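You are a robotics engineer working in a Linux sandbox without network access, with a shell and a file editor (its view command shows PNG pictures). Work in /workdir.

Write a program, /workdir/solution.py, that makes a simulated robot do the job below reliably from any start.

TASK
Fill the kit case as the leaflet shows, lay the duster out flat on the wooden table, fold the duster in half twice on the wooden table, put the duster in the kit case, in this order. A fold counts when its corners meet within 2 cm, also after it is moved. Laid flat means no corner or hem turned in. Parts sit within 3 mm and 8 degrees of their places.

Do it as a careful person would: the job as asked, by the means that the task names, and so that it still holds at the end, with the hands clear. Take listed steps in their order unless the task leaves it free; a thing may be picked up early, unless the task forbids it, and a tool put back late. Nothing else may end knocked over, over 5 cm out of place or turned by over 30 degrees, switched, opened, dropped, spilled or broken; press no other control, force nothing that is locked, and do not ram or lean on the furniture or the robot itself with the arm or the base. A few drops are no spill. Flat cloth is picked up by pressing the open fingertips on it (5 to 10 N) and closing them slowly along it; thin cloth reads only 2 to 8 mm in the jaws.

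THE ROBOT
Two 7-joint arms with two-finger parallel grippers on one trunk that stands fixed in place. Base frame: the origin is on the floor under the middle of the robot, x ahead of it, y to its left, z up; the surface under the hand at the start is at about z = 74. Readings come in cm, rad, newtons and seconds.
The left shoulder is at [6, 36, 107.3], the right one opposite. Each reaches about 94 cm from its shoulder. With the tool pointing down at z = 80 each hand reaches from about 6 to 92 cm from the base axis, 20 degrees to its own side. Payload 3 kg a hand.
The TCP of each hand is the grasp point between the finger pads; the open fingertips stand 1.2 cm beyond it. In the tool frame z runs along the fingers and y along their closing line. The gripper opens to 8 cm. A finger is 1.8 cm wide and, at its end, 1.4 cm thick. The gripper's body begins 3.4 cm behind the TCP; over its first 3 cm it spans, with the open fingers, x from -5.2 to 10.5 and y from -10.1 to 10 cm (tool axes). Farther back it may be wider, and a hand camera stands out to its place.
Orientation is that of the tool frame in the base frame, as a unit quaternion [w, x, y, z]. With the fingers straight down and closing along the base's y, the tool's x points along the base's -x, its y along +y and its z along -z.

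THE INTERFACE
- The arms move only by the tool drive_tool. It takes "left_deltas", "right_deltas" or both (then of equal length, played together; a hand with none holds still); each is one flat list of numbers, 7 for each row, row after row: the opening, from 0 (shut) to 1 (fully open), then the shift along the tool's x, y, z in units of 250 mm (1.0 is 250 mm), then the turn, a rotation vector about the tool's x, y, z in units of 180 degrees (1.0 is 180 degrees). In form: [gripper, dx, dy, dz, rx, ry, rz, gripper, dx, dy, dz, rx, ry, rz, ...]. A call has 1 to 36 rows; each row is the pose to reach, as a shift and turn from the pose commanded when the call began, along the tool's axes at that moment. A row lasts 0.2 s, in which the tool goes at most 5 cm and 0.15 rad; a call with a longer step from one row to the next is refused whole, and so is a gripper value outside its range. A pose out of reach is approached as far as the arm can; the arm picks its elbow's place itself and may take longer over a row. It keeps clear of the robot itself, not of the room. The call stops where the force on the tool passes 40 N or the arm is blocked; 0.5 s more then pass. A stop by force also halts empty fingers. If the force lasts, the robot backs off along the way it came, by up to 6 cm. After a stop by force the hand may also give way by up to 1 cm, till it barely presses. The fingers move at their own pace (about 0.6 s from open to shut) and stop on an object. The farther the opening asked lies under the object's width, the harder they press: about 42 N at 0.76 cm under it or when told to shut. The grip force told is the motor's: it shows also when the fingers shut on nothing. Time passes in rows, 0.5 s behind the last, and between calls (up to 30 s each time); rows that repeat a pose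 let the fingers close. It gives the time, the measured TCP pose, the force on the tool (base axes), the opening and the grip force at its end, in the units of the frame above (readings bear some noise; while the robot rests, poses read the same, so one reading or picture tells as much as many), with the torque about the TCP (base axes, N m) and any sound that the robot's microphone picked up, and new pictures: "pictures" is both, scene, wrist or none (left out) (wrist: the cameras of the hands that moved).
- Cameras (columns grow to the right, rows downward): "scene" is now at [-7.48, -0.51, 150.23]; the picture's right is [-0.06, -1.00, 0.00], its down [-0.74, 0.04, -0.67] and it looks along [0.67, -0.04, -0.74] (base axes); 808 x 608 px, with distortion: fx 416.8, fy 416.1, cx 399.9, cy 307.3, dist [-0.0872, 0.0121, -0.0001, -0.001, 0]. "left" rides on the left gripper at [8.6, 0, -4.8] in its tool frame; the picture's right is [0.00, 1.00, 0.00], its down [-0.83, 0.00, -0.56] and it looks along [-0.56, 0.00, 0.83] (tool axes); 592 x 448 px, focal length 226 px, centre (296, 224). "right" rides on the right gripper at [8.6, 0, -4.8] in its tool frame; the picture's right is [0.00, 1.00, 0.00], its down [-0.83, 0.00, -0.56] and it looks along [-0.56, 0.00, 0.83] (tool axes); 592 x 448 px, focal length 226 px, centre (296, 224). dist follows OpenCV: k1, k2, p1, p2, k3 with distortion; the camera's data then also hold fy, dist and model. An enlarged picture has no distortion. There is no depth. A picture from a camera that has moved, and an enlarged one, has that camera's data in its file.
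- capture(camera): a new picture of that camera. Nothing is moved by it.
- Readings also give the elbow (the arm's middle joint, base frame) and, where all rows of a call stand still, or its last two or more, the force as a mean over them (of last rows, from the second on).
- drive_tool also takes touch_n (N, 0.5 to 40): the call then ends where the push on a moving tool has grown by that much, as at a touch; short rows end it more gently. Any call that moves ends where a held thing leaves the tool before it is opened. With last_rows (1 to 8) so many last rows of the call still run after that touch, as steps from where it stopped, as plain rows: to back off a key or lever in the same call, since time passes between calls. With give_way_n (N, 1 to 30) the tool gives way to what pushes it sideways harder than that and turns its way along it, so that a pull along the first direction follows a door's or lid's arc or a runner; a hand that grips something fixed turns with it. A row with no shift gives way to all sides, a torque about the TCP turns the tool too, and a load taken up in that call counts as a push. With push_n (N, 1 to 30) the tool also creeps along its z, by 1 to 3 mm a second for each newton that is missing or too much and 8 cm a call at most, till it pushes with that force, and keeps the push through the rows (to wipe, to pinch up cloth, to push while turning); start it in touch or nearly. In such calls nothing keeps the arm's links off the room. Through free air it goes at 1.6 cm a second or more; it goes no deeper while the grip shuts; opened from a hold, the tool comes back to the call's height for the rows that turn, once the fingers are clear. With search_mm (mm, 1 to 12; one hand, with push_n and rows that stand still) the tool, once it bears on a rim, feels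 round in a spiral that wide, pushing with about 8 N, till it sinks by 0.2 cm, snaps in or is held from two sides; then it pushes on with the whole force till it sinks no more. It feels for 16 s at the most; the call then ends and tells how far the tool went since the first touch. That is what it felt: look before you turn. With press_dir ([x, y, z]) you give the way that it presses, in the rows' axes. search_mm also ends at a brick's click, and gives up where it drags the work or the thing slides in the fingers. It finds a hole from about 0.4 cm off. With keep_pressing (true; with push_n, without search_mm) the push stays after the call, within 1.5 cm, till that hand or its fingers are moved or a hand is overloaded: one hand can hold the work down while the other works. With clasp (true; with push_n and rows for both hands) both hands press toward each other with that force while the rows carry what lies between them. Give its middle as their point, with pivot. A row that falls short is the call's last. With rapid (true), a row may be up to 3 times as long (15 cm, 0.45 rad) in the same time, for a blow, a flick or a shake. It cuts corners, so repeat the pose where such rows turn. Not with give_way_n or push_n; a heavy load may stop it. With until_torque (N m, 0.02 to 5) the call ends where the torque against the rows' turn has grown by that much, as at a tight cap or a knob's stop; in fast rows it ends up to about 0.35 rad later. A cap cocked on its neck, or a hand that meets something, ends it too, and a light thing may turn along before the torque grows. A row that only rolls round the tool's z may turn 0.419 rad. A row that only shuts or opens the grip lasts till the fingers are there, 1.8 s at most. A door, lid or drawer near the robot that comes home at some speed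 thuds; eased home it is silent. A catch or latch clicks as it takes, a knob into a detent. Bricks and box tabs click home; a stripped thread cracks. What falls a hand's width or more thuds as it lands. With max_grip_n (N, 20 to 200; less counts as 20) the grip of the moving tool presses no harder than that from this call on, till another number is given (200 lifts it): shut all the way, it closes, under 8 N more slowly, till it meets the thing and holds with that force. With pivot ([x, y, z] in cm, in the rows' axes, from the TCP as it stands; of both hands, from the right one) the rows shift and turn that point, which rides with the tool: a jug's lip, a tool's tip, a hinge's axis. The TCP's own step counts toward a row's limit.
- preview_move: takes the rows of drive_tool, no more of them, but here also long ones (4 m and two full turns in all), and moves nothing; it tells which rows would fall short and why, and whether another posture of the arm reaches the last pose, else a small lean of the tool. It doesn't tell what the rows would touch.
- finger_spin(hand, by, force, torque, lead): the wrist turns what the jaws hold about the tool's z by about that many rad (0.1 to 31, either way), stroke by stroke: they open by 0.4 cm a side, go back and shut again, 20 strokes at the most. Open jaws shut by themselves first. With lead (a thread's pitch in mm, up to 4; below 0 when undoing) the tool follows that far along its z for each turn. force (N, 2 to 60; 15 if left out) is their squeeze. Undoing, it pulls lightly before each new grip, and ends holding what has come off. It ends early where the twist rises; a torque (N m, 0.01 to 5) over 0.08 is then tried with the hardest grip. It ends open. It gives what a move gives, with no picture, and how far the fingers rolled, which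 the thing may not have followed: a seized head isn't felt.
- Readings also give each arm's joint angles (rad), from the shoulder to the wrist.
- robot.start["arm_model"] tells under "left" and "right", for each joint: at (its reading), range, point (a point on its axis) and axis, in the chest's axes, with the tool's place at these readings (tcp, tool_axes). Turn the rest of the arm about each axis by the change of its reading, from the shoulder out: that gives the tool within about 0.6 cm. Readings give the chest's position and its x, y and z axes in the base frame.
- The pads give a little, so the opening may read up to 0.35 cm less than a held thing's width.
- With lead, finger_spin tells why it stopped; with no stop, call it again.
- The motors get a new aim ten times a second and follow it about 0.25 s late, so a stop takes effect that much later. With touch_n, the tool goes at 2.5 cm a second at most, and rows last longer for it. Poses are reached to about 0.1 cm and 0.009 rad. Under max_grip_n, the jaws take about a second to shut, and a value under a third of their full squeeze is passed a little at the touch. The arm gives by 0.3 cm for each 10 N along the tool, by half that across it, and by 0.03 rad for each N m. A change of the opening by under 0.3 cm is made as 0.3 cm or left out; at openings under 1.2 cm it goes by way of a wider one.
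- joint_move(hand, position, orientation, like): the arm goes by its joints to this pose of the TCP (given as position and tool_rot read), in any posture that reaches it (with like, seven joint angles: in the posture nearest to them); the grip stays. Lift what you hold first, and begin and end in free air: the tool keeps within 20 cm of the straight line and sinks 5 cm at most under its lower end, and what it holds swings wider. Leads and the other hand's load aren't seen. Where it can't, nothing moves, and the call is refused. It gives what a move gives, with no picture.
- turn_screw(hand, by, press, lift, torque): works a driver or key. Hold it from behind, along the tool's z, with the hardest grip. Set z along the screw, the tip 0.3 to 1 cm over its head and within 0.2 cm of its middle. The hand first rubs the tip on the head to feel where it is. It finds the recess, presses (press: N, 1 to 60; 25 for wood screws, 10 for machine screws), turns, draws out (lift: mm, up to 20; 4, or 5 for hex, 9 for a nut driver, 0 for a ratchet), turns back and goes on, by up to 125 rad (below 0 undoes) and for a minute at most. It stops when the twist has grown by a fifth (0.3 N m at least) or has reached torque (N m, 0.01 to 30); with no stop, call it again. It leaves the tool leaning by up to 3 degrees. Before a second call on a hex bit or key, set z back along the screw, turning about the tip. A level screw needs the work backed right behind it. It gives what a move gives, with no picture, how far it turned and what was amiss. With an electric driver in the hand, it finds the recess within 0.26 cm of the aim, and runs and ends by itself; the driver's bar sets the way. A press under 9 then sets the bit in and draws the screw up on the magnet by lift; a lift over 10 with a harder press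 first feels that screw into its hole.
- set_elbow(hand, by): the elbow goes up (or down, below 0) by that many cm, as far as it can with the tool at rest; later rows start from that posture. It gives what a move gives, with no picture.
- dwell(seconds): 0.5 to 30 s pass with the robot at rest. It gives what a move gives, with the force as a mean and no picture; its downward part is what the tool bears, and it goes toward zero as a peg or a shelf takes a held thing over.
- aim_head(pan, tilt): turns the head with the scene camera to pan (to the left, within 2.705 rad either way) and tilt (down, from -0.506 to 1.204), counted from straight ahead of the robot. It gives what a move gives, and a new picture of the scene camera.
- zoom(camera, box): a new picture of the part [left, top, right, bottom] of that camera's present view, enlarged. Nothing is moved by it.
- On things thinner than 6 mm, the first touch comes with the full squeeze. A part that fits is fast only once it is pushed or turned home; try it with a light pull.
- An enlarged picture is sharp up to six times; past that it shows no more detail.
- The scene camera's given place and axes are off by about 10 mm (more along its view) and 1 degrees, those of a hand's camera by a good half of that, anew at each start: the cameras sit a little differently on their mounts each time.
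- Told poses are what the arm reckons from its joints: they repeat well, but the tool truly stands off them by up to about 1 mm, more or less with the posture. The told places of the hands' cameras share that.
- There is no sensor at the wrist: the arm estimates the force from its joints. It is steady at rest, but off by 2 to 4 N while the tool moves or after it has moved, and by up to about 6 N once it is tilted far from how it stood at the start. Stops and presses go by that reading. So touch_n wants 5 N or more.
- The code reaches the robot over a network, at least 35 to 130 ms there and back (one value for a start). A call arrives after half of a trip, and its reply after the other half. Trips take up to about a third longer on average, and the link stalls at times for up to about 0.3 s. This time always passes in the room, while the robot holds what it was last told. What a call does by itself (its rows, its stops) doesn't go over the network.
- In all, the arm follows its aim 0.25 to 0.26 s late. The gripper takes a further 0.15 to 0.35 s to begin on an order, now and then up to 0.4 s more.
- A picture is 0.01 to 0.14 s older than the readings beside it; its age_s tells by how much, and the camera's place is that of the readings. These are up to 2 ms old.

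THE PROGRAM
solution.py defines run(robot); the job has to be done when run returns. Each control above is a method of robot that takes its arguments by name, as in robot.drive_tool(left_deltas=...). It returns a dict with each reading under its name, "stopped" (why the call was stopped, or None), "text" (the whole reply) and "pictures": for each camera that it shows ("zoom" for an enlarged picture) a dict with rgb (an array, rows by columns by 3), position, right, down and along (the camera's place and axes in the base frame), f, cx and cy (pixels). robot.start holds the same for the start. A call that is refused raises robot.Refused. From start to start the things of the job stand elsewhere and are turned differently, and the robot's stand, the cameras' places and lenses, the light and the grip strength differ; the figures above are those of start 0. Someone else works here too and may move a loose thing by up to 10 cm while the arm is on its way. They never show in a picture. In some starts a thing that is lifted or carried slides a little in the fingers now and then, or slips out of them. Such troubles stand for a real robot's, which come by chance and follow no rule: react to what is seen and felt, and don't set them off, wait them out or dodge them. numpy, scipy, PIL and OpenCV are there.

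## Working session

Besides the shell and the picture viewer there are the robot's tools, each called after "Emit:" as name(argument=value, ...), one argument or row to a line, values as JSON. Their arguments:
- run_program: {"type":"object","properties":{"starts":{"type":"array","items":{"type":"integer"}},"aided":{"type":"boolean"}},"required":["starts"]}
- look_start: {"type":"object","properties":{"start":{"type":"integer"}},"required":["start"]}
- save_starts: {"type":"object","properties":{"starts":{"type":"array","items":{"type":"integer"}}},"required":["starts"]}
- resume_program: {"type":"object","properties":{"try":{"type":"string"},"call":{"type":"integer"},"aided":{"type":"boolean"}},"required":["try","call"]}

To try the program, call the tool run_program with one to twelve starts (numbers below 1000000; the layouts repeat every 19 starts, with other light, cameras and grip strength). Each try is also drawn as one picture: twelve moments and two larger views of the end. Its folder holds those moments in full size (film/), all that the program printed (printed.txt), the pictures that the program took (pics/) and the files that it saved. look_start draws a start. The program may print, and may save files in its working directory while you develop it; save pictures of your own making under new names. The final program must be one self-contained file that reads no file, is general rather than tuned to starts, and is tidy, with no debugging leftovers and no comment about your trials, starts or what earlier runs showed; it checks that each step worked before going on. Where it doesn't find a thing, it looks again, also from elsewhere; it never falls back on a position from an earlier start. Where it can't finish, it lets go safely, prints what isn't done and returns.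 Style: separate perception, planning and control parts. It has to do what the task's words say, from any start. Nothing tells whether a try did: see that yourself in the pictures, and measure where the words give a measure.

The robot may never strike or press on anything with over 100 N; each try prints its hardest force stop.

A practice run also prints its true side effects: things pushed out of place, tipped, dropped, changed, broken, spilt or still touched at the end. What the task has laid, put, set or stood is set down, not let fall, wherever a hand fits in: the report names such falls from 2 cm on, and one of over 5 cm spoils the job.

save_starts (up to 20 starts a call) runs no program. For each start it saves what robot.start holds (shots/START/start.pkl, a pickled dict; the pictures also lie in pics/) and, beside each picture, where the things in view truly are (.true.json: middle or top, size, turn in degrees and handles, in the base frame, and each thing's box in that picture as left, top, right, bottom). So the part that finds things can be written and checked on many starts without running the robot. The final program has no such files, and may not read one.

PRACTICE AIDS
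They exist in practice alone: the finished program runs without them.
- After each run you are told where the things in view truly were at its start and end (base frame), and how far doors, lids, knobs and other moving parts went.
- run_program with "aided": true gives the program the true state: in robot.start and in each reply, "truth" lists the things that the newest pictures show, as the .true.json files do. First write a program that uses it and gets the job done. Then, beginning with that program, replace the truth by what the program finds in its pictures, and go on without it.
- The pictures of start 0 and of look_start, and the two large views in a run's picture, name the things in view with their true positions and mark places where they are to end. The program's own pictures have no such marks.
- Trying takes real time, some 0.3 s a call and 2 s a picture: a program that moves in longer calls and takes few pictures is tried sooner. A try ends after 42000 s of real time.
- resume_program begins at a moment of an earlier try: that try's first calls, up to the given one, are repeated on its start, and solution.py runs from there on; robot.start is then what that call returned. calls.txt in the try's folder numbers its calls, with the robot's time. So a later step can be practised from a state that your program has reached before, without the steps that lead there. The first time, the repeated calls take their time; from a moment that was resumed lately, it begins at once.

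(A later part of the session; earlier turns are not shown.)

Emit:
run_program(
  starts=[0,1,2,3,4,5,6,7,13,15,17,18],
  aided=true,
)

```text
start 0: the program ran to its end; ended at 425 s after 202 calls; force stops 0; side effects: none; picture: runs/047_start0/film.png
truly, at the start (base frame, cm): contact fluid bottle middle [50.6, -56.9, 78.3], turned -3.0 degrees; swab tube middle [69.2, -50.6, 78.3], turned 2.0 degrees; polish tin middle [42.2, -56.1, 76.8], turned 97.0 degrees; dust brush middle [64.4, -53.1, 77.8], turned -86.0 degrees; cleaning cartridge middle [83.7, -44.5, 77.3], turned -151.0 degrees; duster middle [63.3, 26.4, 76.1], its own corners [[58.1, 19.7, 74.2], [51.3, 28.1, 74.8], [67.1, 22.5, 79.4], [64.8, 20.5, 74.1]], 21% lying open; wooden table top [70.0, -6.5, 74.0], turned 90.0 degrees; kit case top [50.7, -34.0, 74.4], turned 90.0 degrees; leaflet middle [87.5, -15.6, 87.3], turned -93.0 degrees; kit case middle [55.0, -34.0, 76.0], turned -90.0 degrees
truly, at the end (base frame, cm): contact fluid bottle middle [50.6, -56.9, 78.3], turned -3.0 degrees; swab tube middle [69.2, -50.6, 78.3], turned 2.0 degrees; polish tin middle [42.2, -56.1, 76.8], turned 97.0 degrees; dust brush middle [64.4, -53.1, 77.8], turned -86.0 degrees; cleaning cartridge middle [83.7, -44.5, 77.3], turned -151.0 degrees; duster middle [49.5, -33.9, 75.9], its own corners [[43.1, -41.7, 74.5], [43.7, -42.1, 74.7], [43.2, -41.2, 75.1], [42.6, -40.2, 74.8]], 18% lying open; wooden table top [70.0, -6.5, 74.0], turned 90.0 degrees; kit case top [50.7, -34.0, 74.4], turned 90.0 degrees; kit case middle [55.0, -34.0, 76.0], turned -90.0 degrees
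done

start 1: the program ran to its end; ended at 596 s after 293 calls; force stops 0; side effects: none; picture: runs/047_start1/film.png
truly, at the start (base frame, cm): contact fluid bottle middle [61.5, -61.2, 78.3], turned -57.0 degrees; swab tube middle [52.5, -67.8, 78.3], turned -130.0 degrees; polish tin middle [45.0, -66.7, 76.8], turned 165.0 degrees; dust brush middle [52.0, -62.2, 77.8], turned -112.0 degrees; cleaning cartridge middle [63.4, -66.7, 77.3], turned -12.0 degrees; duster middle [62.5, 19.4, 76.2], its own corners [[62.4, 13.8, 74.1], [51.6, 16.0, 74.1], [65.2, 17.0, 79.5], [71.6, 14.5, 74.1]], 21% lying open; wooden table top [70.0, -16.5, 74.0], turned 90.0 degrees; kit case top [50.7, -44.0, 74.4], turned 90.0 degrees
truly, at the end (base frame, cm): contact fluid bottle middle [61.5, -61.2, 78.3], turned -57.0 degrees; swab tube middle [52.5, -67.8, 78.3], turned -130.0 degrees; polish tin middle [45.0, -66.7, 76.8], turned 165.0 degrees; dust brush middle [52.0, -62.2, 77.8], turned -112.0 degrees; cleaning cartridge middle [63.4, -66.7, 77.3], turned -12.0 degrees; duster middle [43.8, 2.1, 75.6], its own corners [[40.6, -12.0, 74.1], [43.1, 4.6, 74.2], [43.7, 1.4, 74.9], [42.4, 3.8, 76.2]], 22% lying open; wooden table top [70.0, -16.5, 74.0], turned 90.0 degrees; kit case top [50.7, -44.0, 74.4], turned 90.0 degrees; kit case middle [55.0, -44.0, 76.0], turned -90.0 degrees
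unfinished time

start 2: the program ran to its end; ended at 597 s after 289 calls; force stops 6, the hardest at 88 N; side effects: none; picture: runs/047_start2/film.png
truly, at the start (base frame, cm): contact fluid bottle middle [45.0, -57.0, 78.3], turned -132.0 degrees; swab tube middle [70.4, -60.9, 78.3], turned -67.0 degrees; polish tin middle [76.8, -51.9, 76.8], turned -117.0 degrees; dust brush middle [58.1, -61.4, 77.8], turned -55.0 degrees; cleaning cartridge middle [45.8, -64.0, 77.3], turned -150.0 degrees; duster middle [53.9, 13.9, 76.3], its own corners [[52.9, 7.3, 74.1], [42.3, 11.8, 74.1], [56.3, 11.0, 80.0], [65.8, 10.7, 74.1]], 21% lying open; wooden table top [65.0, -11.5, 74.0], turned 90.0 degrees; kit case top [45.7, -39.0, 74.4], turned 90.0 degrees; leaflet middle [78.6, -15.1, 87.3], turned -84.0 degrees; kit case middle [50.0, -39.0, 76.0], turned -90.0 degrees
truly, at the end (base frame, cm): contact fluid bottle middle [45.0, -57.0, 78.3], turned -132.0 degrees; swab tube middle [70.4, -60.9, 78.3], turned -67.0 degrees; polish tin middle [76.8, -51.9, 76.8], turned -117.0 degrees; dust brush middle [58.1, -61.4, 77.8], turned -55.0 degrees; cleaning cartridge middle [45.8, -64.0, 77.3], turned -150.0 degrees; duster middle [49.2, -1.4, 74.2], its own corners [[31.9, 14.6, 74.2], [34.0, -18.7, 74.1], [66.6, -15.3, 74.1], [64.7, 14.6, 75.5]], 95% lying open; wooden table top [65.0, -11.5, 74.0], turned 90.0 degrees; kit case top [45.7, -39.0, 74.4], turned 90.0 degrees; leaflet middle [78.6, -15.1, 87.3], turned -84.0 degrees; kit case middle [50.0, -39.0, 76.0], turned -90.0 degrees; grey supply plug middle [61.0, 53.9, 74.6], turned -180.0 degrees; grey supply plug middle [51.0, 55.9, 74.6], turned -180.0 degrees
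unfinished time

start 3: the program ran to its end; ended at 584 s after 268 calls; force stops 0; side effects: none; picture: runs/047_start3/film.png
truly, at the start (base frame, cm): contact fluid bottle middle [63.5, -51.5, 78.3], turned -150.0 degrees; swab tube middle [58.4, -43.5, 78.3], turned -45.0 degrees; polish tin middle [91.9, -31.8, 76.8], turned -74.0 degrees; dust brush middle [57.1, -49.9, 77.8], turned -62.0 degrees; cleaning cartridge middle [48.5, -53.0, 77.3], turned 149.0 degrees; duster middle [61.0, 26.1, 76.1], its own corners [[58.7, 19.7, 74.1], [49.6, 27.2, 74.1], [65.3, 23.2, 79.4], [67.6, 18.2, 74.1]], 22% lying open; wooden table top [75.0, -1.5, 74.0], turned 90.0 degrees; kit case top [55.7, -29.0, 74.4], turned 90.0 degrees; kit case middle [60.0, -29.0, 76.0], turned -90.0 degrees
truly, at the end (base frame, cm): contact fluid bottle middle [63.5, -51.5, 78.3], turned -150.0 degrees; swab tube middle [58.4, -43.5, 78.3], turned -45.0 degrees; polish tin middle [91.9, -31.8, 76.8], turned -74.0 degrees; dust brush middle [57.1, -49.9, 77.8], turned -62.0 degrees; cleaning cartridge middle [48.5, -53.0, 77.3], turned 149.0 degrees; duster middle [61.7, 10.7, 74.2], its own corners [[46.0, 27.6, 74.1], [45.1, -6.0, 74.1], [77.8, -5.9, 74.1], [78.1, 26.7, 75.0]], 97% lying open; wooden table top [75.0, -1.5, 74.0], turned 90.0 degrees; kit case top [55.7, -29.0, 74.4], turned 90.0 degrees; leaflet middle [91.2, -0.5, 87.3], turned -102.0 degrees; kit case middle [60.0, -29.0, 76.0], turned -90.0 degrees; grey supply plug middle [71.0, 63.9, 74.6], turned -180.0 degrees; grey supply plug middle [61.0, 65.9, 74.6], turned -180.0 degrees
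unfinished time

start 4: the program ran to its end; ended at 586 s after 295 calls; force stops 5, the hardest at 78 N; side effects: none; picture: runs/047_start4/film.png
truly, at the start (base frame, cm): contact fluid bottle middle [46.1, -61.3, 78.3], turned -86.0 degrees; swab tube middle [65.8, -58.1, 78.3], turned 113.0 degrees; polish tin middle [38.8, -61.4, 76.8], turned 128.0 degrees; dust brush middle [46.2, -54.9, 77.8], turned -90.0 degrees; cleaning cartridge middle [74.5, -60.2, 77.3], turned 81.0 degrees; duster middle [58.6, 15.0, 75.9], its own corners [[55.3, 8.7, 74.1], [46.8, 16.4, 74.7], [61.1, 11.7, 78.4], [67.6, 7.0, 74.5]], 22% lying open; wooden table top [65.0, -11.5, 74.0], turned 90.0 degrees; kit case top [45.7, -39.0, 74.4], turned 90.0 degrees; leaflet middle [77.6, -9.7, 87.3], turned -90.0 degrees; kit case middle [50.0, -39.0, 76.0], turned -90.0 degrees
truly, at the end (base frame, cm): contact fluid bottle middle [46.1, -61.3, 78.3], turned -86.0 degrees; swab tube middle [65.8, -58.1, 78.3], turned 113.0 degrees; polish tin middle [38.8, -61.4, 76.8], turned 128.0 degrees; dust brush middle [46.2, -54.9, 77.8], turned -90.0 degrees; cleaning cartridge middle [74.5, -60.2, 77.3], turned 81.0 degrees; duster middle [47.9, -0.2, 74.3], its own corners [[32.4, -16.8, 74.6], [59.3, -12.6, 74.1], [63.7, 16.4, 74.1], [31.8, 15.6, 74.1]], 90% lying open; wooden table top [65.0, -11.5, 74.0], turned 90.0 degrees; kit case top [45.7, -39.0, 74.4], turned 90.0 degrees; kit case middle [50.0, -39.0, 76.0], turned -90.0 degrees; leaflet middle [77.6, -10.0, 87.3], turned -90.0 degrees
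unfinished time

start 5: the program ran to its end; ended at 592 s after 274 calls; force stops 3, the hardest at 62 N; side effects: none; picture: runs/047_start5/film.png
truly, at the start (base frame, cm): contact fluid bottle middle [42.9, -75.0, 78.3], turned 29.0 degrees; swab tube middle [37.5, -67.2, 78.3], turned -101.0 degrees; polish tin middle [79.7, -67.6, 76.8], turned -94.0 degrees; dust brush middle [48.9, -69.4, 77.8], turned -101.0 degrees; cleaning cartridge middle [69.4, -71.5, 77.3], turned -70.0 degrees; duster middle [59.5, 15.6, 76.4], its own corners [[56.2, 10.4, 74.1], [48.2, 18.0, 74.1], [62.5, 12.9, 80.1], [63.0, 8.5, 74.1]], 20% lying open; wooden table top [65.0, -21.5, 74.0], turned 90.0 degrees; kit case top [45.7, -49.0, 74.4], turned 90.0 degrees
truly, at the end (base frame, cm): contact fluid bottle middle [42.9, -75.0, 78.3], turned 29.0 degrees; swab tube middle [37.5, -67.2, 78.3], turned -101.0 degrees; dust brush middle [48.9, -69.4, 77.8], turned -101.0 degrees; cleaning cartridge middle [69.4, -71.5, 77.3], turned -70.0 degrees; duster middle [37.8, 1.3, 75.8], its own corners [[48.6, 0.2, 74.1], [37.3, -7.9, 74.4], [38.5, 5.1, 74.8], [36.6, 10.3, 74.1]], 33% lying open; wooden table top [65.0, -21.5, 74.0], turned 90.0 degrees; kit case top [45.7, -49.0, 74.4], turned 90.0 degrees; grey supply plug middle [51.0, 45.9, 74.6], turned -180.0 degrees; grey supply plug middle [61.0, 43.9, 74.6], turned -180.0 degrees; kit case middle [50.0, -49.0, 76.0], turned -90.0 degrees
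unfinished time

start 6: the program ran to its end; ended at 568 s after 284 calls; force stops 0; side effects: none; picture: runs/047_start6/film.png
truly, at the start (base frame, cm): contact fluid bottle middle [81.4, -53.9, 78.3], turned -150.0 degrees; swab tube middle [53.0, -52.8, 78.3], turned 63.0 degrees; polish tin middle [65.0, -51.5, 76.8], turned -90.0 degrees; dust brush middle [59.9, -44.9, 77.8], turned -106.0 degrees; cleaning cartridge middle [81.2, -42.0, 77.3], turned 61.0 degrees; duster middle [69.0, 32.7, 76.3], its own corners [[65.5, 28.8, 74.4], [56.9, 30.0, 74.6], [72.0, 30.8, 79.5], [80.8, 29.2, 74.1]], 22% lying open; wooden table top [75.0, -1.5, 74.0], turned 90.0 degrees; kit case top [55.7, -29.0, 74.4], turned 90.0 degrees; kit case middle [60.0, -29.0, 76.0], turned -90.0 degrees; leaflet middle [92.5, -11.2, 87.3], turned -92.0 degrees
truly, at the end (base frame, cm): contact fluid bottle middle [81.4, -53.9, 78.3], turned -150.0 degrees; swab tube middle [53.0, -52.8, 78.3], turned 63.0 degrees; polish tin middle [65.0, -51.5, 76.8], turned -90.0 degrees; dust brush middle [59.9, -44.9, 77.8], turned -106.0 degrees; cleaning cartridge middle [81.2, -42.0, 77.3], turned 61.0 degrees; duster middle [61.3, 8.2, 74.4], its own corners [[77.7, -7.8, 74.8], [72.7, 22.7, 74.1], [45.0, 24.6, 74.4], [51.9, -4.3, 74.1]], 86% lying open; wooden table top [75.0, -1.5, 74.0], turned 90.0 degrees; kit case top [55.7, -29.0, 74.4], turned 90.0 degrees; leaflet middle [92.5, -11.2, 87.3], turned -92.0 degrees; kit case middle [60.0, -29.0, 76.0], turned -90.0 degrees; grey supply plug middle [71.0, 63.9, 74.6], turned -180.0 degrees
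unfinished time

start 7: the program ran to its end; ended at 596 s after 273 calls; force stops 0; side effects: none; picture: runs/047_start7/film.png
truly, at the start (base frame, cm): contact fluid bottle middle [87.7, -38.9, 78.3], turned 146.0 degrees; swab tube middle [84.2, -49.2, 78.3], turned 1.0 degrees; polish tin middle [84.4, -56.4, 76.8], turned 124.0 degrees; dust brush middle [65.5, -50.1, 77.8], turned -85.0 degrees; cleaning cartridge middle [68.4, -58.9, 77.3], turned -150.0 degrees; duster middle [76.7, 29.7, 76.1], its own corners [[73.7, 25.4, 74.1], [65.5, 32.1, 74.1], [76.0, 27.1, 79.3], [83.0, 18.0, 74.1]], 24% lying open; wooden table top [80.0, -6.5, 74.0], turned 90.0 degrees; kit case top [60.7, -34.0, 74.4], turned 90.0 degrees; kit case middle [65.0, -34.0, 76.0], turned -90.0 degrees
truly, at the end (base frame, cm): contact fluid bottle middle [87.7, -38.9, 78.3], turned 146.0 degrees; swab tube middle [84.2, -49.2, 78.3], turned 1.0 degrees; polish tin middle [84.4, -56.4, 76.8], turned 124.0 degrees; dust brush middle [65.5, -50.1, 77.8], turned -85.0 degrees; cleaning cartridge middle [68.4, -58.9, 77.3], turned -150.0 degrees; duster middle [63.7, 0.9, 74.3], its own corners [[47.9, -15.5, 75.5], [76.2, -15.7, 74.1], [76.5, 18.0, 74.1], [47.2, 16.1, 75.2]], 89% lying open; wooden table top [80.0, -6.5, 74.0], turned 90.0 degrees; kit case top [60.7, -34.0, 74.4], turned 90.0 degrees; kit case middle [65.0, -34.0, 76.0], turned -90.0 degrees
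unfinished time

start 13: the program ran to its end; ended at 588 s after 254 calls; force stops 1, the hardest at 44 N; side effects: none; picture: runs/047_start13/film.png
truly, at the start (base frame, cm): contact fluid bottle middle [56.4, -69.9, 78.3], turned -35.0 degrees; swab tube middle [41.7, -74.0, 78.3], turned 39.0 degrees; polish tin middle [66.4, -69.8, 76.8], turned 5.0 degrees; dust brush middle [45.2, -65.8, 77.8], turned -61.0 degrees; cleaning cartridge middle [70.7, -58.3, 77.3], turned -166.0 degrees; duster middle [56.8, 15.5, 76.3], its own corners [[53.4, 10.6, 74.1], [46.2, 12.2, 74.1], [60.5, 14.7, 79.9], [65.8, 11.9, 74.1]], 20% lying open; wooden table top [65.0, -21.5, 74.0], turned 90.0 degrees; kit case top [45.7, -49.0, 74.4], turned 90.0 degrees; kit case middle [50.0, -49.0, 76.0], turned -90.0 degrees; leaflet middle [82.1, -24.4, 87.3], turned -88.0 degrees
truly, at the end (base frame, cm): contact fluid bottle middle [56.4, -69.9, 78.3], turned -35.0 degrees; swab tube middle [41.7, -74.0, 78.3], turned 39.0 degrees; polish tin middle [66.4, -69.8, 76.8], turned 5.0 degrees; dust brush middle [45.2, -65.8, 77.8], turned -61.0 degrees; cleaning cartridge middle [70.7, -58.3, 77.3], turned -166.0 degrees; duster middle [45.5, -49.6, 75.5], its own corners [[37.8, -56.0, 74.5], [37.1, -55.7, 74.6], [37.6, -57.0, 74.8], [37.8, -56.7, 75.2]], 21% lying open; wooden table top [65.0, -21.5, 74.0], turned 90.0 degrees; kit case top [45.7, -49.0, 74.4], turned 90.0 degrees; kit case middle [50.0, -49.0, 76.0], turned -90.0 degrees; grey supply plug middle [51.0, 45.9, 74.6], turned -180.0 degrees; red phono plug middle [46.0, 59.0, 74.6], turned -180.0 degrees
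done

start 15: the program ran to its end; ended at 584 s after 284 calls; force stops 4, the hardest at 70 N; side effects: none; picture: runs/047_start15/film.png
truly, at the start (base frame, cm): contact fluid bottle middle [69.9, -41.8, 78.3], turned 125.0 degrees; swab tube middle [64.2, -39.6, 78.3], turned 54.0 degrees; polish tin middle [51.5, -57.0, 76.8], turned -15.0 degrees; dust brush middle [43.1, -51.0, 77.8], turned -65.0 degrees; cleaning cartridge middle [33.4, -51.1, 77.3], turned -24.0 degrees; duster middle [54.4, 27.2, 76.1], its own corners [[51.0, 23.1, 74.1], [42.4, 29.6, 74.1], [59.0, 24.9, 78.6], [62.6, 19.3, 74.1]], 23% lying open; wooden table top [60.0, -6.5, 74.0], turned 90.0 degrees; kit case top [40.7, -34.0, 74.4], turned 90.0 degrees; leaflet middle [75.6, -5.7, 87.3], turned -80.0 degrees; kit case middle [45.0, -34.0, 76.0], turned -90.0 degrees
truly, at the end (base frame, cm): contact fluid bottle middle [69.9, -41.8, 78.3], turned 125.0 degrees; swab tube middle [64.2, -39.6, 78.3], turned 54.0 degrees; polish tin middle [51.5, -57.0, 76.8], turned -15.0 degrees; dust brush middle [43.1, -51.0, 77.8], turned -65.0 degrees; cleaning cartridge middle [33.4, -51.1, 77.3], turned -24.0 degrees; duster middle [38.1, 21.8, 75.4], its own corners [[36.3, 3.5, 78.9], [32.6, 29.1, 75.3], [42.8, 28.7, 76.1], [39.9, 17.0, 74.2]], 26% lying open; wooden table top [60.0, -6.5, 74.0], turned 90.0 degrees; kit case top [40.7, -34.0, 74.4], turned 90.0 degrees; grey supply plug middle [46.0, 60.9, 74.6], turned -180.0 degrees; grey supply plug middle [56.0, 58.9, 74.6], turned -180.0 degrees; white phono plug middle [51.0, 70.0, 74.6], turned -180.0 degrees; red phono plug middle [41.0, 74.0, 74.6], turned -180.0 degrees
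unfinished time

start 17: the program ran to its end; ended at 584 s after 283 calls; force stops 3, the hardest at 63 N; side effects: none; picture: runs/047_start17/film.png
truly, at the start (base frame, cm): contact fluid bottle middle [73.6, -58.9, 78.3], turned -154.0 degrees; swab tube middle [33.0, -59.4, 78.3], turned 47.0 degrees; polish tin middle [33.5, -68.2, 76.8], turned 140.0 degrees; dust brush middle [49.1, -58.5, 77.8], turned -70.0 degrees; cleaning cartridge middle [65.1, -61.2, 77.3], turned -3.0 degrees; duster middle [48.2, 10.9, 76.3], its own corners [[45.2, 5.5, 74.1], [37.6, 14.9, 74.1], [50.2, 7.6, 79.2], [53.1, 1.0, 74.5]], 20% lying open; wooden table top [60.0, -16.5, 74.0], turned 90.0 degrees; kit case top [40.7, -44.0, 74.4], turned 90.0 degrees; kit case middle [45.0, -44.0, 76.0], turned -90.0 degrees; leaflet middle [78.8, -23.6, 87.3], turned -99.0 degrees
truly, at the end (base frame, cm): contact fluid bottle middle [73.6, -58.9, 78.3], turned -154.0 degrees; swab tube middle [33.0, -59.4, 78.3], turned 47.0 degrees; dust brush middle [49.1, -58.5, 77.8], turned -70.0 degrees; cleaning cartridge middle [65.1, -61.2, 77.3], turned -3.0 degrees; duster middle [45.5, 1.0, 74.3], its own corners [[60.9, 18.6, 74.5], [27.9, 14.4, 74.1], [32.6, -12.6, 74.1], [62.1, -7.8, 74.1]], 83% lying open; wooden table top [60.0, -16.5, 74.0], turned 90.0 degrees; kit case top [40.7, -44.0, 74.4], turned 90.0 degrees; kit case middle [45.0, -44.0, 76.0], turned -90.0 degrees; grey supply plug middle [46.0, 50.9, 74.6], turned -180.0 degrees; grey supply plug middle [56.0, 48.9, 74.6], turned -180.0 degrees
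unfinished time

start 18: the program ran to its end; ended at 296 s after 140 calls; force stops 0; side effects: none; picture: runs/047_start18/film.png
truly, at the start (base frame, cm): contact fluid bottle middle [49.8, -52.6, 78.3], turned 2.0 degrees; swab tube middle [55.3, -47.7, 78.3], turned -1.0 degrees; polish tin middle [65.5, -45.5, 76.8], turned -148.0 degrees; dust brush middle [71.5, -51.6, 77.8], turned -113.0 degrees; cleaning cartridge middle [43.4, -51.3, 77.3], turned 74.0 degrees; duster middle [71.9, 35.1, 76.4], its own corners [[70.0, 30.2, 74.4], [61.2, 33.1, 74.1], [71.1, 33.9, 79.6], [83.7, 32.9, 74.1]], 21% lying open; wooden table top [75.0, -1.5, 74.0], turned 90.0 degrees; kit case top [55.7, -29.0, 74.4], turned 90.0 degrees; kit case middle [60.0, -29.0, 76.0], turned -90.0 degrees
truly, at the end (base frame, cm): contact fluid bottle middle [49.8, -52.6, 78.3], turned 2.0 degrees; swab tube middle [55.3, -47.7, 78.3], turned -1.0 degrees; polish tin middle [65.5, -45.5, 76.8], turned -148.0 degrees; dust brush middle [71.5, -51.6, 77.8], turned -113.0 degrees; cleaning cartridge middle [43.4, -51.3, 77.3], turned 74.0 degrees; duster middle [55.1, -28.5, 74.9], its own corners [[47.9, -36.7, 75.2], [47.6, -36.5, 74.5], [47.6, -36.9, 74.7], [47.9, -37.0, 74.8]], 26% lying open; wooden table top [75.0, -1.5, 74.0], turned 90.0 degrees; kit case top [55.7, -29.0, 74.4], turned 90.0 degrees; kit case middle [60.0, -29.0, 76.0], turned -90.0 degrees; leaflet middle [91.1, -15.2, 87.3], turned -100.0 degrees
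done
```

```bash
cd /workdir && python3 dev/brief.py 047
```

```text
0 [1:218] dr:l.38 [2:480] to:l.34,r.0 to:r.26 [3:836] aw:l.92,r.3 [4:939] to:l.23,r.24 [5:994/2.2] aw:l.55,r.3 [6:974/2.4] to:l.24,r.26 [7:1065/0.9] fo1:l.26,r.26 [8:550] {fold1 [16.4 33. 16.4 33.3] 550 [ 0.9 32.9 33.1 33.2 33.4 0.5]} fo2:l.45,r.53 [9:268] {fold2 [15.8 16.5 16.4 16.7] 268 [1.7 1. 1. 1.5 2.1 0.7]} st:r.45 {tray [0.7 0.8 1.6 1.1 2.2 1.2] }
1 [1:213] dr:l.3 [2:367] to:l.33,r1.0 [3:695] aw:l.3,r.0 !the held thing left the tool;! aw:r.22 [4:926] aw:l.26,r.26 [5:973/2.7] to:l.3,r.3 [6:1040/1.1] aw:l.3,r.3 [7:1031/1.2] to:l.3,r.26 [8:1065/0.8] fo1:l.26,r.26 [9:552] {fold1 [16.6 33.2 16.3 33.3] 552 [33.2 33.6 0.6 0.8 33.2 33.6]} fo2:l.41,r.44 [10:307] {fold2 [18.1 16.2 16.6 20.3] 307 [4.2 3.6 0.7 2.6 4.1 3.1]} [11:307] {fold2 [18.1 16.2 16.6 20.3] 307 [4.2 3.6 0.7 2.6 4.1 3.1]} dr:l.37 CF [12:175] dr:l.41 CF [13:163] dr:l.44 [14:223] !the held thing left the tool;! to:l.7,r.3 [15:247] to:l.48,r.26
2 [1:224] dr:l.48 [2:311] to:l.37,r.34 [3:348] to:l.65,r.27 [4:618] dr:l.44 [5:310] to:l.24,r.27 [6:420] dr:l.34 [7:384] to:l.37,r.24 [8:520] !the force on the tool passed! aw:l.31,r.27 [9:1016/1.8] !the force on the tool passed! to:l.24,r.0 !the force on the tool passed! to:r.31 [10:971/3.4] aw:l.27,r.31 [11:1050/1.3] !the force on the tool passed! to:l.27,r.0 !the force on the tool passed! to:r.17 [12:1000/1.9] aw:l.24,r.34 [13:1038/1.9] !the force on the tool passed! to:l.31,r1.02 [14:979/2.4] aw:l.2,r.27
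3 [1:223] dr:l.46 [2:526] to:l.4,r.38 [3:387] aw:l.31,r.34 [4:874] to:l.3,r.0 to:r.32 [5:938] aw:l.22,r.25 [6:1065/0.8] fo1:l.28,r.29 [7:584] {fold1 [16. 33.2 18.5 34.4] 584 [ 4.6 35.1 33.4 33.5 31.8 1.7]} [8:585] {fold1 [15.9 33.3 18.5 34.3] 585 [ 4.6 35.1 33.4 33.5 31.8 1.7]} aw:l.31,r.28 [9:573] to:l.26,r.29 [10:635] aw:l.28,r.32 [11:989/2.9] to:l.28,r.24 [12:930] aw:l.25,r.24 [13:916] aw:l.3,r1.2 [14:971/2.9] to:l.24,r.29 [15:1032/1.3] aw:l.28,r.28
4 [1:243] dr:l.32 [2:570] to:l.26,r.35 [3:456] aw:l.26,r.26 [4:743] to:l.87,r.17 CF [5:274] dr:l.43 [6:290] to:l.38,r.78 [7:385] dr:l.35 [8:290] to:l.46,r.26 [9:328] aw:l.32,r.0 !the held thing left the tool;! pv jm NP [10:326] dr:l.23 [11:273] to:l.32,r.26 [12:829] !the held thing left the tool;! aw:l.29,r.26 [13:993/2.1] !the force on the tool passed! to:l.0,r.23 !the force on the tool passed! to:l.2 [14:1039/2.8] !the force on the tool passed! to:l.0,r.29 !the force on the tool passed! !the force on the tool passed! to:l.26
5 [1:201] dr:l.4 [2:515] to:l.47,r.25 [3:597] aw:l.27,r.19 [4:817] aw:l.25,r.27 [5:1018/1.5] !the force on the tool passed! to:l.21,r.0 to:r.23 [6:990/2.1] aw:l.25,r.27 [7:1001/1.8] !the force on the tool passed! to:l.21,r.25 [8:1058/1.1] aw:l.19,r.25 [9:1064/0.7] fo1:l.25,r.25 [10:556] {fold1 [16.4 33.3 16.5 33.4] 556 [ 0.5 33.3 33.5 33.6 33.8 1. ]} pv !the force on the tool passed! fo2:l.47,r.29 [11:308] {fold2 [17.5 16.8 18.9 16.7] 308 [2.2 1.7 2.2 3.8 4.2 0.6]} [12:307] {fold2 [17.4 16.9 18.9 16.7] 307 [2.2 1.7 2.2 3.8 4.2 0.6]} dr:l.32 CF [13:204] dr:l.36 [14:364] to:l.4,r.25
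6 [1:236] dr:l.32 [2:459] to:l.32,r.26 [3:573] aw:l.32,r.26 [4:640] to:l.16,r.26 [5:946] aw:l.22,r.26 [6:1062/0.8] fo1:l.26,r.26 [7:587] {fold1 [15.9 33.3 18.5 34.6] 587 [33.1 35.1 4.1 2.2 31.8 33.6]} [8:588] {fold1 [15.9 33.3 18.6 34.6] 588 [33.1 35.1 4.1 2.2 31.8 33.6]} aw:l.16,r.26 [9:576] to:l.0,r.29 to:l.29 [10:506] to:l.32,r.35 [11:510] dr:l.29 [12:393] !the held thing left the tool;! to:l.58,r.29 [13:570] aw:l.26,r.35 [14:873] to:l.19,r.26 [15:1037/1.6] aw:l.0,r.22 aw:l.22
7 [1:251] dr:l.33 [2:436] to:l.33,r.26 [3:739] aw:l.29,r.24 [4:1054/0.9] to:l.0,r.35 to:l.0 [5:1026/1.6] aw:l.29,r.29 CF [6:264] dr:l.31 [7:354] to:l.37,r.15 [8:793] aw:l.0,r.26 aw:l.31 [9:391] pv pv jm jm aw:l.33,r.0 aw:r.22 [10:700] to:l.0,r.29 to:l.26 [11:976/2.1] aw:l.26,r.29 [12:1020/1.3] to:l.22,r.26
13 [1:217] dr:l.4 [2:376] to:l.97,r.29 [3:384] dr:l.29 [4:304] to:l.36,r.29 [5:461] aw:l.36,r.29 !the force on the tool passed! CF [6:378] aw:l.36,r.22 [7:877] to:l.25,r.18 [8:974/4.7] aw:l.25,r.29 [9:1033/1.3] to:l.25,r.22 [10:1051/0.9] fo1:l.25,r.29 [11:543] {fold1 [16.4 33. 16. 33.1] 543 [ 1.4 33.3 32.9 33.3 32.9 0.9]} pv fo2:l.5,r.4 [12:273] {fold2 [15.7 15.8 17. 17.4] 273 [1. 1. 0.9 1. 1.1 0.9]} st:r.86 {tray [0.8 1.1 1. 1.4 1.4 0.5] }
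15 [1:235] dr:l.35 [2:369] to:l.41,r.62 [3:471] aw:l.22,r.38 CF [4:242] dr:l.27 [5:452] to:l1.19,r.32 [6:436] aw:l.3,r.27 [7:946] to:l.24,r.22 [8:1047/1.0] aw:l.3,r.24 [9:987/2.3] to:l.0,r.27 !the force on the tool passed! to:l.0 [10:994/1.8] aw:l.3,r.35 [11:899] !the force on the tool passed! aw:l.24,r.35 [12:973/2.3] !the force on the tool passed! to:l.0,r.3 !the force on the tool passed! to:l.3 CF [13:274] dr:l.38
17 [1:222] dr:l.28 [2:441] to:l.28,r.25 [3:483] aw:l.25,r.25 [4:1022/1.5] to:l.25,r.0 !the force on the tool passed! to:r.0 [5:1057/1.0] pv to:l.22,r.25 [6:1060/0.8] fo1:l.25,r.2 [7:567] {fold1 [16.6 33.4 16.4 35.3] 567 [33.6 35.8 3.2 2.3 31.4 33.6]} !the force on the tool passed! fo2:l1.26,r.31 [8:351] {fold2 [25. 16.4 14.9 25.4] 351 [ 4.1 11.9 15.2 8.1 11.5 3.5]} [9:351] {fold2 [25. 16.4 14.9 25.4] 351 [ 4.1 11.9 15.2 8.1 11.5 3.5]} to:l.31,r.25 [10:263] aw:l.22,r.36 [11:505] aw:l.25,r.34 [12:471] to:l.25,r.31 [13:883] aw:l.25,r.31 [14:922] to:l.0,r.28 !the force on the tool passed! to:l.0
18 [1:220] dr:l.41 [2:558] to:l.35,r.24 [3:1032/3.9] aw:l.27,r.3 [4:1056/0.9] fo1:l.3,r.3 [5:551] {fold1 [16.6 32.9 16.4 33.3] 551 [33.3 33.2 1.1 0.7 33.7 33.6]} pv fo2:l.43,r.41 [6:282] {fold2 [16.6 16.6 16.8 16.8] 282 [1.2 0.9 0.9 0.6 1.3 1. ]} st:r.59 {tray [0.8 0.6 0.5 0.4 0.7 0.3] }
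```

```bash
cd /workdir && cat dev/tops.py dev/pick.py; python3 dev/pick.py 047 900 1100 200 9 2>&1 | tail -3
```

```text
import sys, glob, cv2, numpy as np
# usage: tops.py run-prefix scale first last [starts...]
run, sc, a, b = sys.argv[1], float(sys.argv[2]), int(sys.argv[3]), int(sys.argv[4])
dirs = sorted(glob.glob(f'runs/{run}_*'), key=lambda d: int(''.join(ch for ch in d.split('start')[1].split('_')[0] if ch.isdigit())))
if len(sys.argv) > 5: dirs = [d for d in dirs if d.split('start')[1] in sys.argv[5:]]
rows = []
for d in dirs:
    r = []
    for f in sorted(glob.glob(d + '/top_*.*g'))[a:b]:
        im = cv2.resize(cv2.imread(f), None, fx=sc, fy=sc, interpolation=cv2.INTER_AREA)
        cv2.putText(im, d.split('start')[1] + ' ' + f.split('top_')[1][:-4], (3, 12), 0, .42, (255, 255, 255), 1)
        r.append(im)
    if r:
        H = max(i.shape[0] for i in r)
        rows.append(np.hstack([np.pad(i, ((0, H - i.shape[0]), (0, 2), (0, 0))) for i in r]))
W = max(r.shape[1] for r in rows)
out = np.vstack([np.pad(r, ((0, 2), (0, W - r.shape[1]), (0, 0))) for r in rows])
cv2.imwrite('v/a.png', out); print(out.shape)
import sys,glob,re,cv2,numpy as np
# pick.py RUN lo hi size cols [tagregex]: montage of the looks whose area lies between lo and hi
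run,lo,hi,size,cols=sys.argv[1],*map(int,sys.argv[2:6]); tag=sys.argv[6] if len(sys.argv)>6 else '.'
ims=[]
for d in sorted(glob.glob(f'runs/{run}_*'),key=lambda d:int(d.split('start')[1])):
    for l in open(d+'/log.txt'):
        m=re.match(r'LOOK (\d+) (\w+) .* area (\d+) short (\S+)',l)
        if m and lo<=int(m[3])<=hi and re.search(tag,m[2]):
            im=cv2.resize(cv2.imread(f'{d}/top_{int(m[1]):02d}_{m[2]}.jpg'),(size,size),interpolation=cv2.INTER_AREA)
            cv2.putText(im,f"{d.split('start')[1]}/{m[1]} {m[2]} {m[3]} {m[4]}",(3,size-5),0,.42,(255,255,255),1); ims.append(im)
while len(ims)%cols: ims.append(ims[0]*0)
cv2.imwrite('v/a.png',np.vstack([np.hstack(ims[k:k+cols]) for k in range(0,len(ims),cols)])); print(len(ims))
54
```

View /workdir/v/a.png

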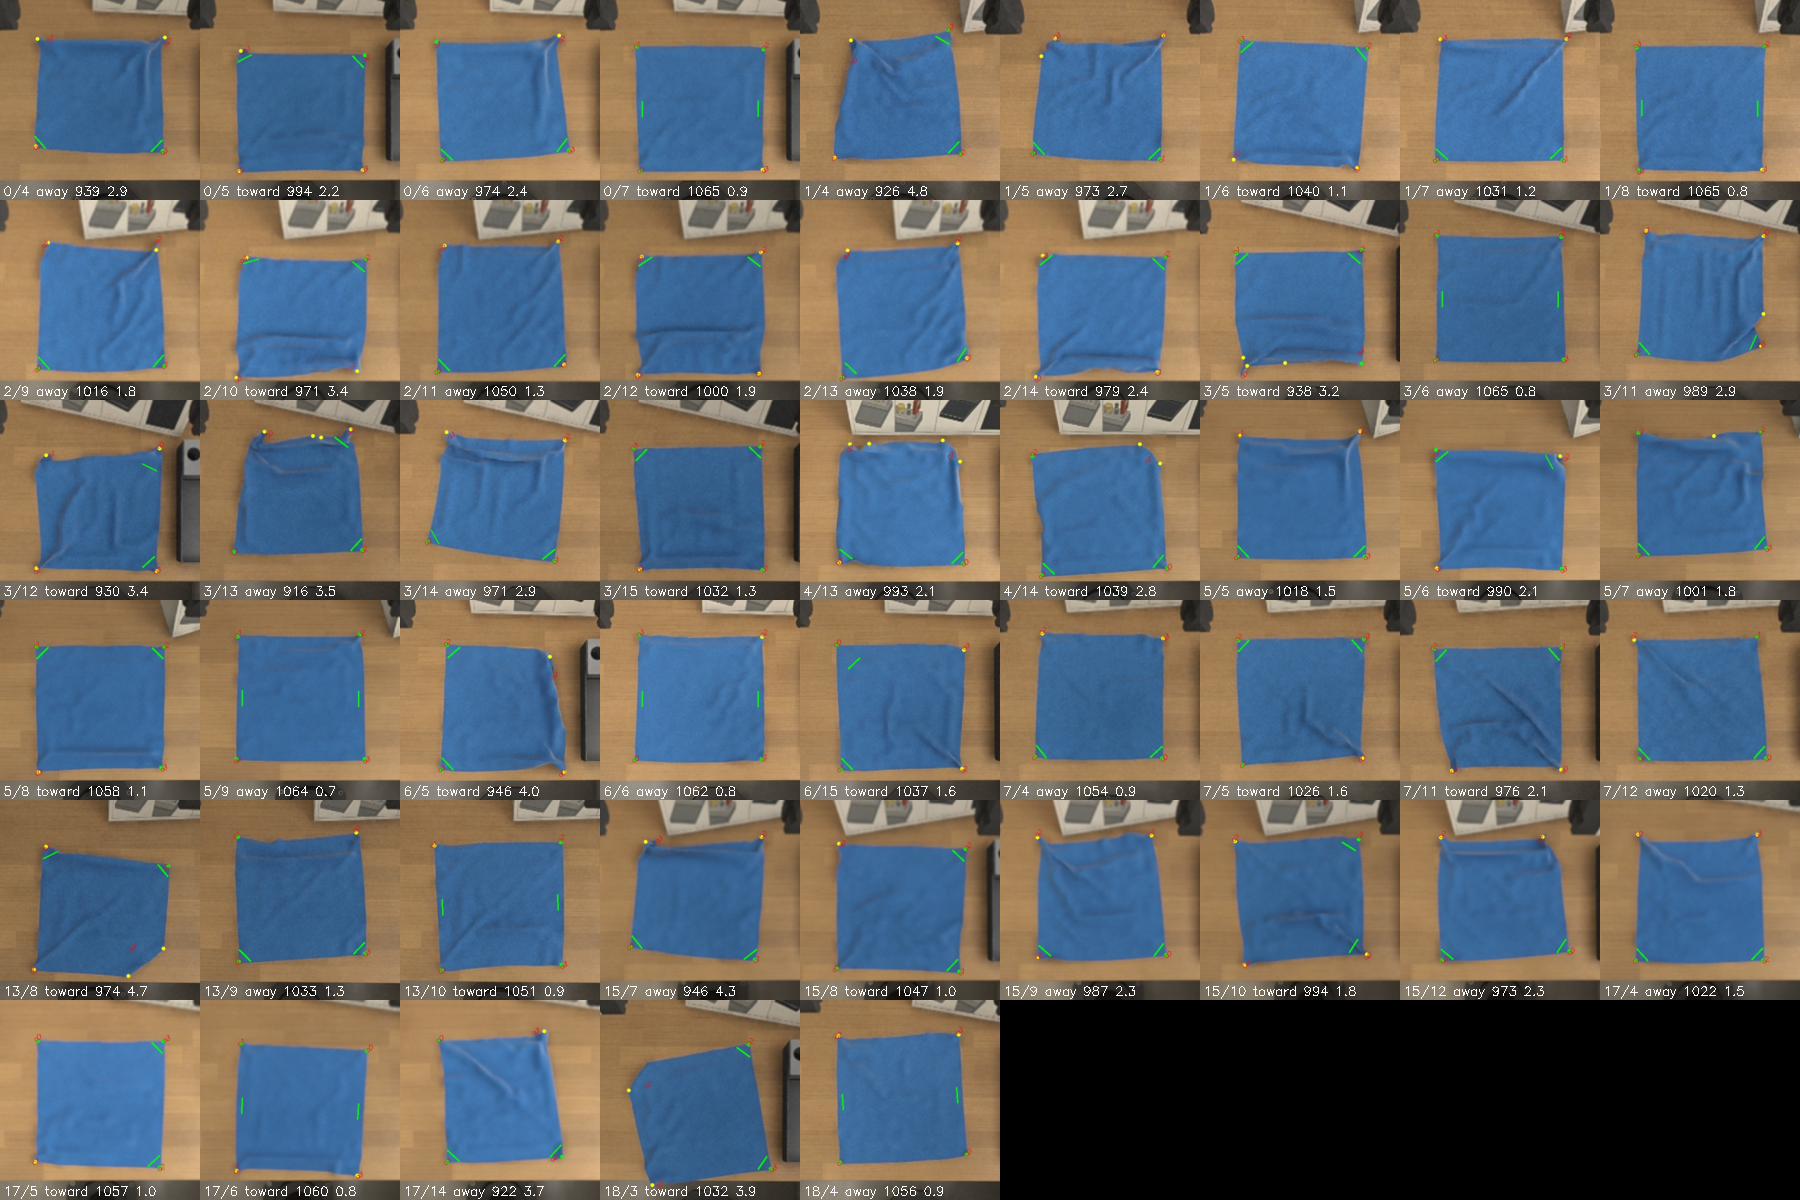

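```bash
cd /workdir && for s in 2 4 5 15 17 13; do echo == $s; grep -B1 -A1 "force on the tool passed" runs/047_start$s/log.txt | grep "#" | cut -c1-330 | sed "s/'press_dir': \[[^]]*\], //; s/'max_grip_n': 30//" | head -9; done
```

```text
== 2
   #163 t=320.4 r2  l [33.98 14.25 75.96] a=[-101    0    0] F=[-2 -3  0] w=4.96 e=2 | r [52.1   0.23 75.91] a=[10  0  0] F=[ 0 -1  1] w=4.96 e=-10 
   #164 t=322.0 r11 {'push_n': 7.0, } l [34.15 14.19 75.42] a=[-101    0    0] F=[-1  1 13] w=3.98 e=2 | r [52.11  0.32 75.39] a=[10  0  0] F=[ 0 -1  1] w=3.94 e=-10 STOP in row 5 (left hand): the force on the tool passed its limit at 
   #165 t=327.6 r1  l [34.1  14.15 75.47] a=[-102    0    0] F=[ 0 -1  3] w=0.37 e=2 | r [52.1   0.27 75.37] a=[10  0  0] F=[ 0 -1  2] w=0.27 e=-9 
   #181 t=360.1 r2  l [34.69 15.4  75.88] a=[-48   0   0] F=[ 0 -2 -1] w=5.0 e=-2 | r [ 35.27 -14.4   75.87] a=[50  0  0] F=[0 0 1] w=4.96 e=-1 
   #182 t=361.7 r11 {'push_n': 7.0, } l [34.75 15.27 75.4 ] a=[-48   0   0] F=[-2 -2  3] w=4.22 e=-2 | r [ 35.26 -14.44  75.45] a=[50  0  0] F=[-1 -1  0] w=3.26 e=-1 STOP in row 5 (left hand): the force on the tool passed its limit at
   #183 t=364.0 r1  l [34.77 15.26 75.39] a=[-48  -1   0] F=[-3  1  2] w=0.24 e=-2 | r [ 35.25 -14.43  75.48] a=[50  0  0] F=[-1  0  2] w=0.0 e=-1 
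   #189 t=369.1 r2  r [ 35.15 -14.41  75.91] a=[50  0  0] F=[0 0 0] w=5.03 e=-1 
   #190 t=370.7 r11 {'push_n': 10.0, } r [ 35.26 -14.35  75.4 ] a=[50  0  1] F=[0 0 1] w=4.32 e=-2 STOP in row 5 (right hand): the force on the tool passed its limit at 55 N (the readings are from after the
   #191 t=376.2 r1  r [ 35.23 -14.36  75.35] a=[50  0  1] F=[0 0 4] w=0.31 e=-2 
== 4
   #254 t=511.0 r2  l [36.97 12.78 75.89] a=[-38   0   0] F=[ 0 -1  0] w=4.9 e=1 | r [ 35.93 -16.2   75.93] a=[45  0  1] F=[-1 -1  0] w=4.9 e=-2 
   #255 t=513.2 r11 {'push_n': 7.0, } l [37.02 12.78 75.4 ] a=[-38   0   0] F=[ 1 -2  2] w=4.0 e=1 | r [ 35.94 -16.18  75.41] a=[45  0  0] F=[ 0 -1  3] w=4.06 e=-2 STOP in row 5 (left hand): the force on the tool passed its limit at
   #256 t=518.8 r1  l [37.04 12.77 75.41] a=[-38   0   0] F=[-1 -3  2] w=0.0 e=1 | r [ 35.97 -16.14  75.43] a=[45  0  0] F=[ 0 -1  1] w=0.23 e=-2 
   #262 t=523.9 r2  l [36.99 12.78 75.95] a=[-38   0   0] F=[ 1 -1  0] w=4.99 e=1 
   #263 t=525.8 r11 {'push_n': 10.0, } l [37.01 12.7  75.41] a=[-38   0   0] F=[ 0 -1 -1] w=3.31 e=1 STOP in row 5 (left hand): the force on the tool passed its limit at 56 N (the readings are from after the 
   #264 t=529.0 r1  l [37.02 12.67 75.4 ] a=[-38  -1   0] F=[ 0 -1  1] w=0.2 e=1 
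   #279 t=556.0 r2  l [33.14 14.23 75.82] a=[-44   0   0] F=[ 1 -1  0] w=4.9 e=1 | r [ 35.08 -14.32  75.9 ] a=[50  0  0] F=[-3 -1 -2] w=4.9 e=-3 
   #280 t=558.0 r11 {'push_n': 7.0, } l [33.28 14.16 75.44] a=[-44   0   0] F=[-1 -1  0] w=3.48 e=1 | r [ 35.08 -14.26  75.51] a=[50  0  0] F=[-1 -1 -3] w=3.51 e=-3 STOP in row 6 (right hand): the force on the tool passed its limit 
   #281 t=561.1 r1  l [33.21 14.18 75.45] a=[-44   0   0] F=[ 0  0 -1] w=0.0 e=1 | r [ 35.09 -14.26  75.47] a=[50  0  0] F=[-2  1 -2] w=0.29 e=-2 
== 5
   #110 t=229.1 r2  l [37.54 14.6  75.92] a=[-46   0   0] F=[ 0 -1  0] w=5.0 e=-1 | r [ 37.68 -15.67  75.92] a=[45  0  0] F=[ 1 -1  0] w=4.96 e=-1 
   #111 t=231.5 r11 {'push_n': 7.0, } l [37.51 14.6  75.37] a=[-46   0   0] F=[-1 -2  2] w=3.53 e=-1 | r [ 37.71 -15.64  75.47] a=[45  0  0] F=[ 0 -2  2] w=3.5 e=-1 STOP in row 6 (left hand): the force on the tool passed its limit at
   #112 t=233.7 r1  l [37.6  14.56 75.42] a=[-46   0   0] F=[-2 -1  3] w=0.21 e=-1 | r [ 37.71 -15.65  75.47] a=[45  0  0] F=[ 0 -2  3] w=0.0 e=-1 
   #151 t=321.4 r2  l [38.18 20.92 75.94] a=[-46   0   0] F=[ 1 -2  0] w=5.0 e=-1 | r [39.91 -9.21 75.85] a=[51  0  0] F=[-1 -1  2] w=5.0 e=-2 
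   #152 t=324.0 r11 {'push_n': 7.0, } l [38.25 20.96 75.36] a=[-46   0   0] F=[-3  0  7] w=2.58 e=-1 | r [39.89 -9.13 75.48] a=[52  0  0] F=[ 1 -1  1] w=2.62 e=-2 STOP in row 7 (left hand): the force on the tool passed its limit at 62 
   #153 t=326.5 r1  l [38.34 20.89 75.44] a=[-46   0   0] F=[-2 -5  2] w=0.21 e=-1 | r [39.97 -9.06 75.51] a=[52  0  0] F=[2 1 3] w=0.25 e=-2 
   #201 t=439.2 r2  l [37.39  3.89 76.13] a=[  1 -18   0] F=[-1 -3  0] w=8.0 e=-6 | r [51.51  4.02 77.12] a=[-179  -18    0] F=[ 2 -2  1] w=6.75 e=5 
   #202 t=442.5 r11 {'push_n': 10.0, } l [37.36  3.81 75.71] a=[  1 -18   0] F=[1 0 2] w=6.21 e=-6 STOP in row 6 (left hand): the force on the tool passed its limit at 47 N (the readings are from after the 
   #203 t=445.8 r1  l [37.39  3.85 75.72] a=[  1 -18   0] F=[ 1 -1  1] w=0.47 e=-6 
== 15
   #193 t=392.0 r2  l [32.85 18.32 75.85] a=[-41   0   0] F=[ 0 -1  1] w=5.0 e=2 
   #194 t=393.5 r11 {'push_n': 10.0, } l [32.81 18.32 75.38] a=[-41   0   0] F=[ 0 -1  6] w=4.02 e=2 STOP in row 5 (left hand): the force on the tool passed its limit at 63 N (the readings are from after the 
   #195 t=395.9 r1  l [32.85 18.28 75.42] a=[-41   0   0] F=[ 0 -1  1] w=0.0 e=2 
   #225 t=453.0 r2  l [32.07 19.3  75.88] a=[-49   0   0] F=[ 0 -1  1] w=5.0 e=1 | r [57.48 17.   75.93] a=[30  0  0] F=[-1  0  0] w=5.0 e=-8 
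   #226 t=455.7 r11 {'push_n': 7.0, } l [32.15 19.29 75.42] a=[-49   0   0] F=[-2 -1  3] w=2.59 e=1 | r [57.41 17.12 75.43] a=[29  0  0] F=[-1  1  2] w=2.54 e=-8 STOP in row 7 (left hand): the force on the tool passed its limit at
   #227 t=457.8 r1  l [32.18 19.28 75.41] a=[-49   0   0] F=[ 1 -1  4] w=0.24 e=0 | r [57.45 17.13 75.43] a=[30  0  0] F=[-2  2  3] w=0.35 e=-8 
   #244 t=491.6 r2  l [31.81 15.61 75.88] a=[-40   0   0] F=[0 0 1] w=5.0 e=-3 | r [ 34.03 -14.14  75.9 ] a=[55  0  0] F=[0 0 1] w=5.0 e=1 
   #245 t=501.0 r11 {'push_n': 7.0, } l [31.78 15.6  75.42] a=[-40   0   0] F=[1 0 3] w=0.0 e=-3 | r [ 34.04 -14.06  75.39] a=[55  0  0] F=[0 0 4] w=0.3 e=1 STOP in row 10 (right hand): the force on the tool passed its limit at 52 N 
   #246 t=501.8 r1  l [31.79 15.6  75.43] a=[-40   0   0] F=[0 0 2] w=0.0 e=-3 | r [ 34.04 -14.07  75.39] a=[55  0  0] F=[-1  0  4] w=0.3 e=1 
== 17
   #103 t=172.6 r2  r [ 31.9  -15.54  75.9 ] a=[46  0  0] F=[2 0 1] w=4.98 e=8 
   #104 t=175.2 r11 {'push_n': 10.0, } r [ 31.92 -15.55  75.41] a=[47  0  0] F=[0 0 3] w=1.79 e=8 STOP in row 7 (right hand): the force on the tool passed its limit at 51 N (the readings are from after the
   #105 t=180.7 r1  r [ 31.92 -15.48  75.42] a=[47  0  0] F=[1 1 3] w=0.0 e=8 
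   #154 t=291.0 r2  l [32.9   3.27 76.11] a=[  3 -18   0] F=[ 1  1 -1] w=8.01 e=-4 | r [46.91  3.99 77.16] a=[-177  -18    0] F=[0 0 1] w=6.8 e=4 
   #155 t=293.1 r11 {'push_n': 10.0, } l [32.81  3.19 75.67] a=[  3 -18   1] F=[-1  1  2] w=5.52 e=-4 STOP in row 6 (left hand): the force on the tool passed its limit at 63 N (the readings are from after the 
   #156 t=295.0 r1  l [32.81  3.24 75.7 ] a=[  3 -18   0] F=[-1  0  0] w=1.26 e=-5 
   #278 t=574.9 r2  l [31.5  14.64 75.91] a=[-43   0   0] F=[ 0 -1  0] w=5.01 e=3 
   #279 t=576.4 r11 {'push_n': 10.0, } l [31.43 14.6  75.28] a=[-44   0  -2] F=[-8  5 29] w=4.28 e=3 STOP in row 5 (left hand): the force on the tool passed its limit at 62 N (the readings are from after the 
   #280 t=580.0 r1  l [31.47 14.53 75.38] a=[-43  -1  -1] F=[ 1 -2  5] w=0.0 e=3 
== 13
   #114 t=229.5 r14 {'touch_n': 6} l [ 38.32   9.12 109.64] a=[-140    0    0] F=[ 0 -4  1] w=0.36 e=-6 | r [ 38.15  -9.22 109.65] a=[118   0   0] F=[0 1 0] w=0.29 e=6 STOP in row 3 (left hand): the force on the tool changed by as much as was asked; the commanded pose now li
   #115 t=232.2 r36  l [ 27.58   9.54 109.41] a=[-176   20    5] F=[-6 -5  0] w=0.32 e=-13 | r [ 28.64  -9.84 109.64] a=[166  16  -6] F=[3 3 1] w=0.36 e=10 STOP in row 10 (right hand): the force on the tool passed its limit at 44 N (the readings are from after th
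   #116 t=233.4 set_elbow left -7 
```

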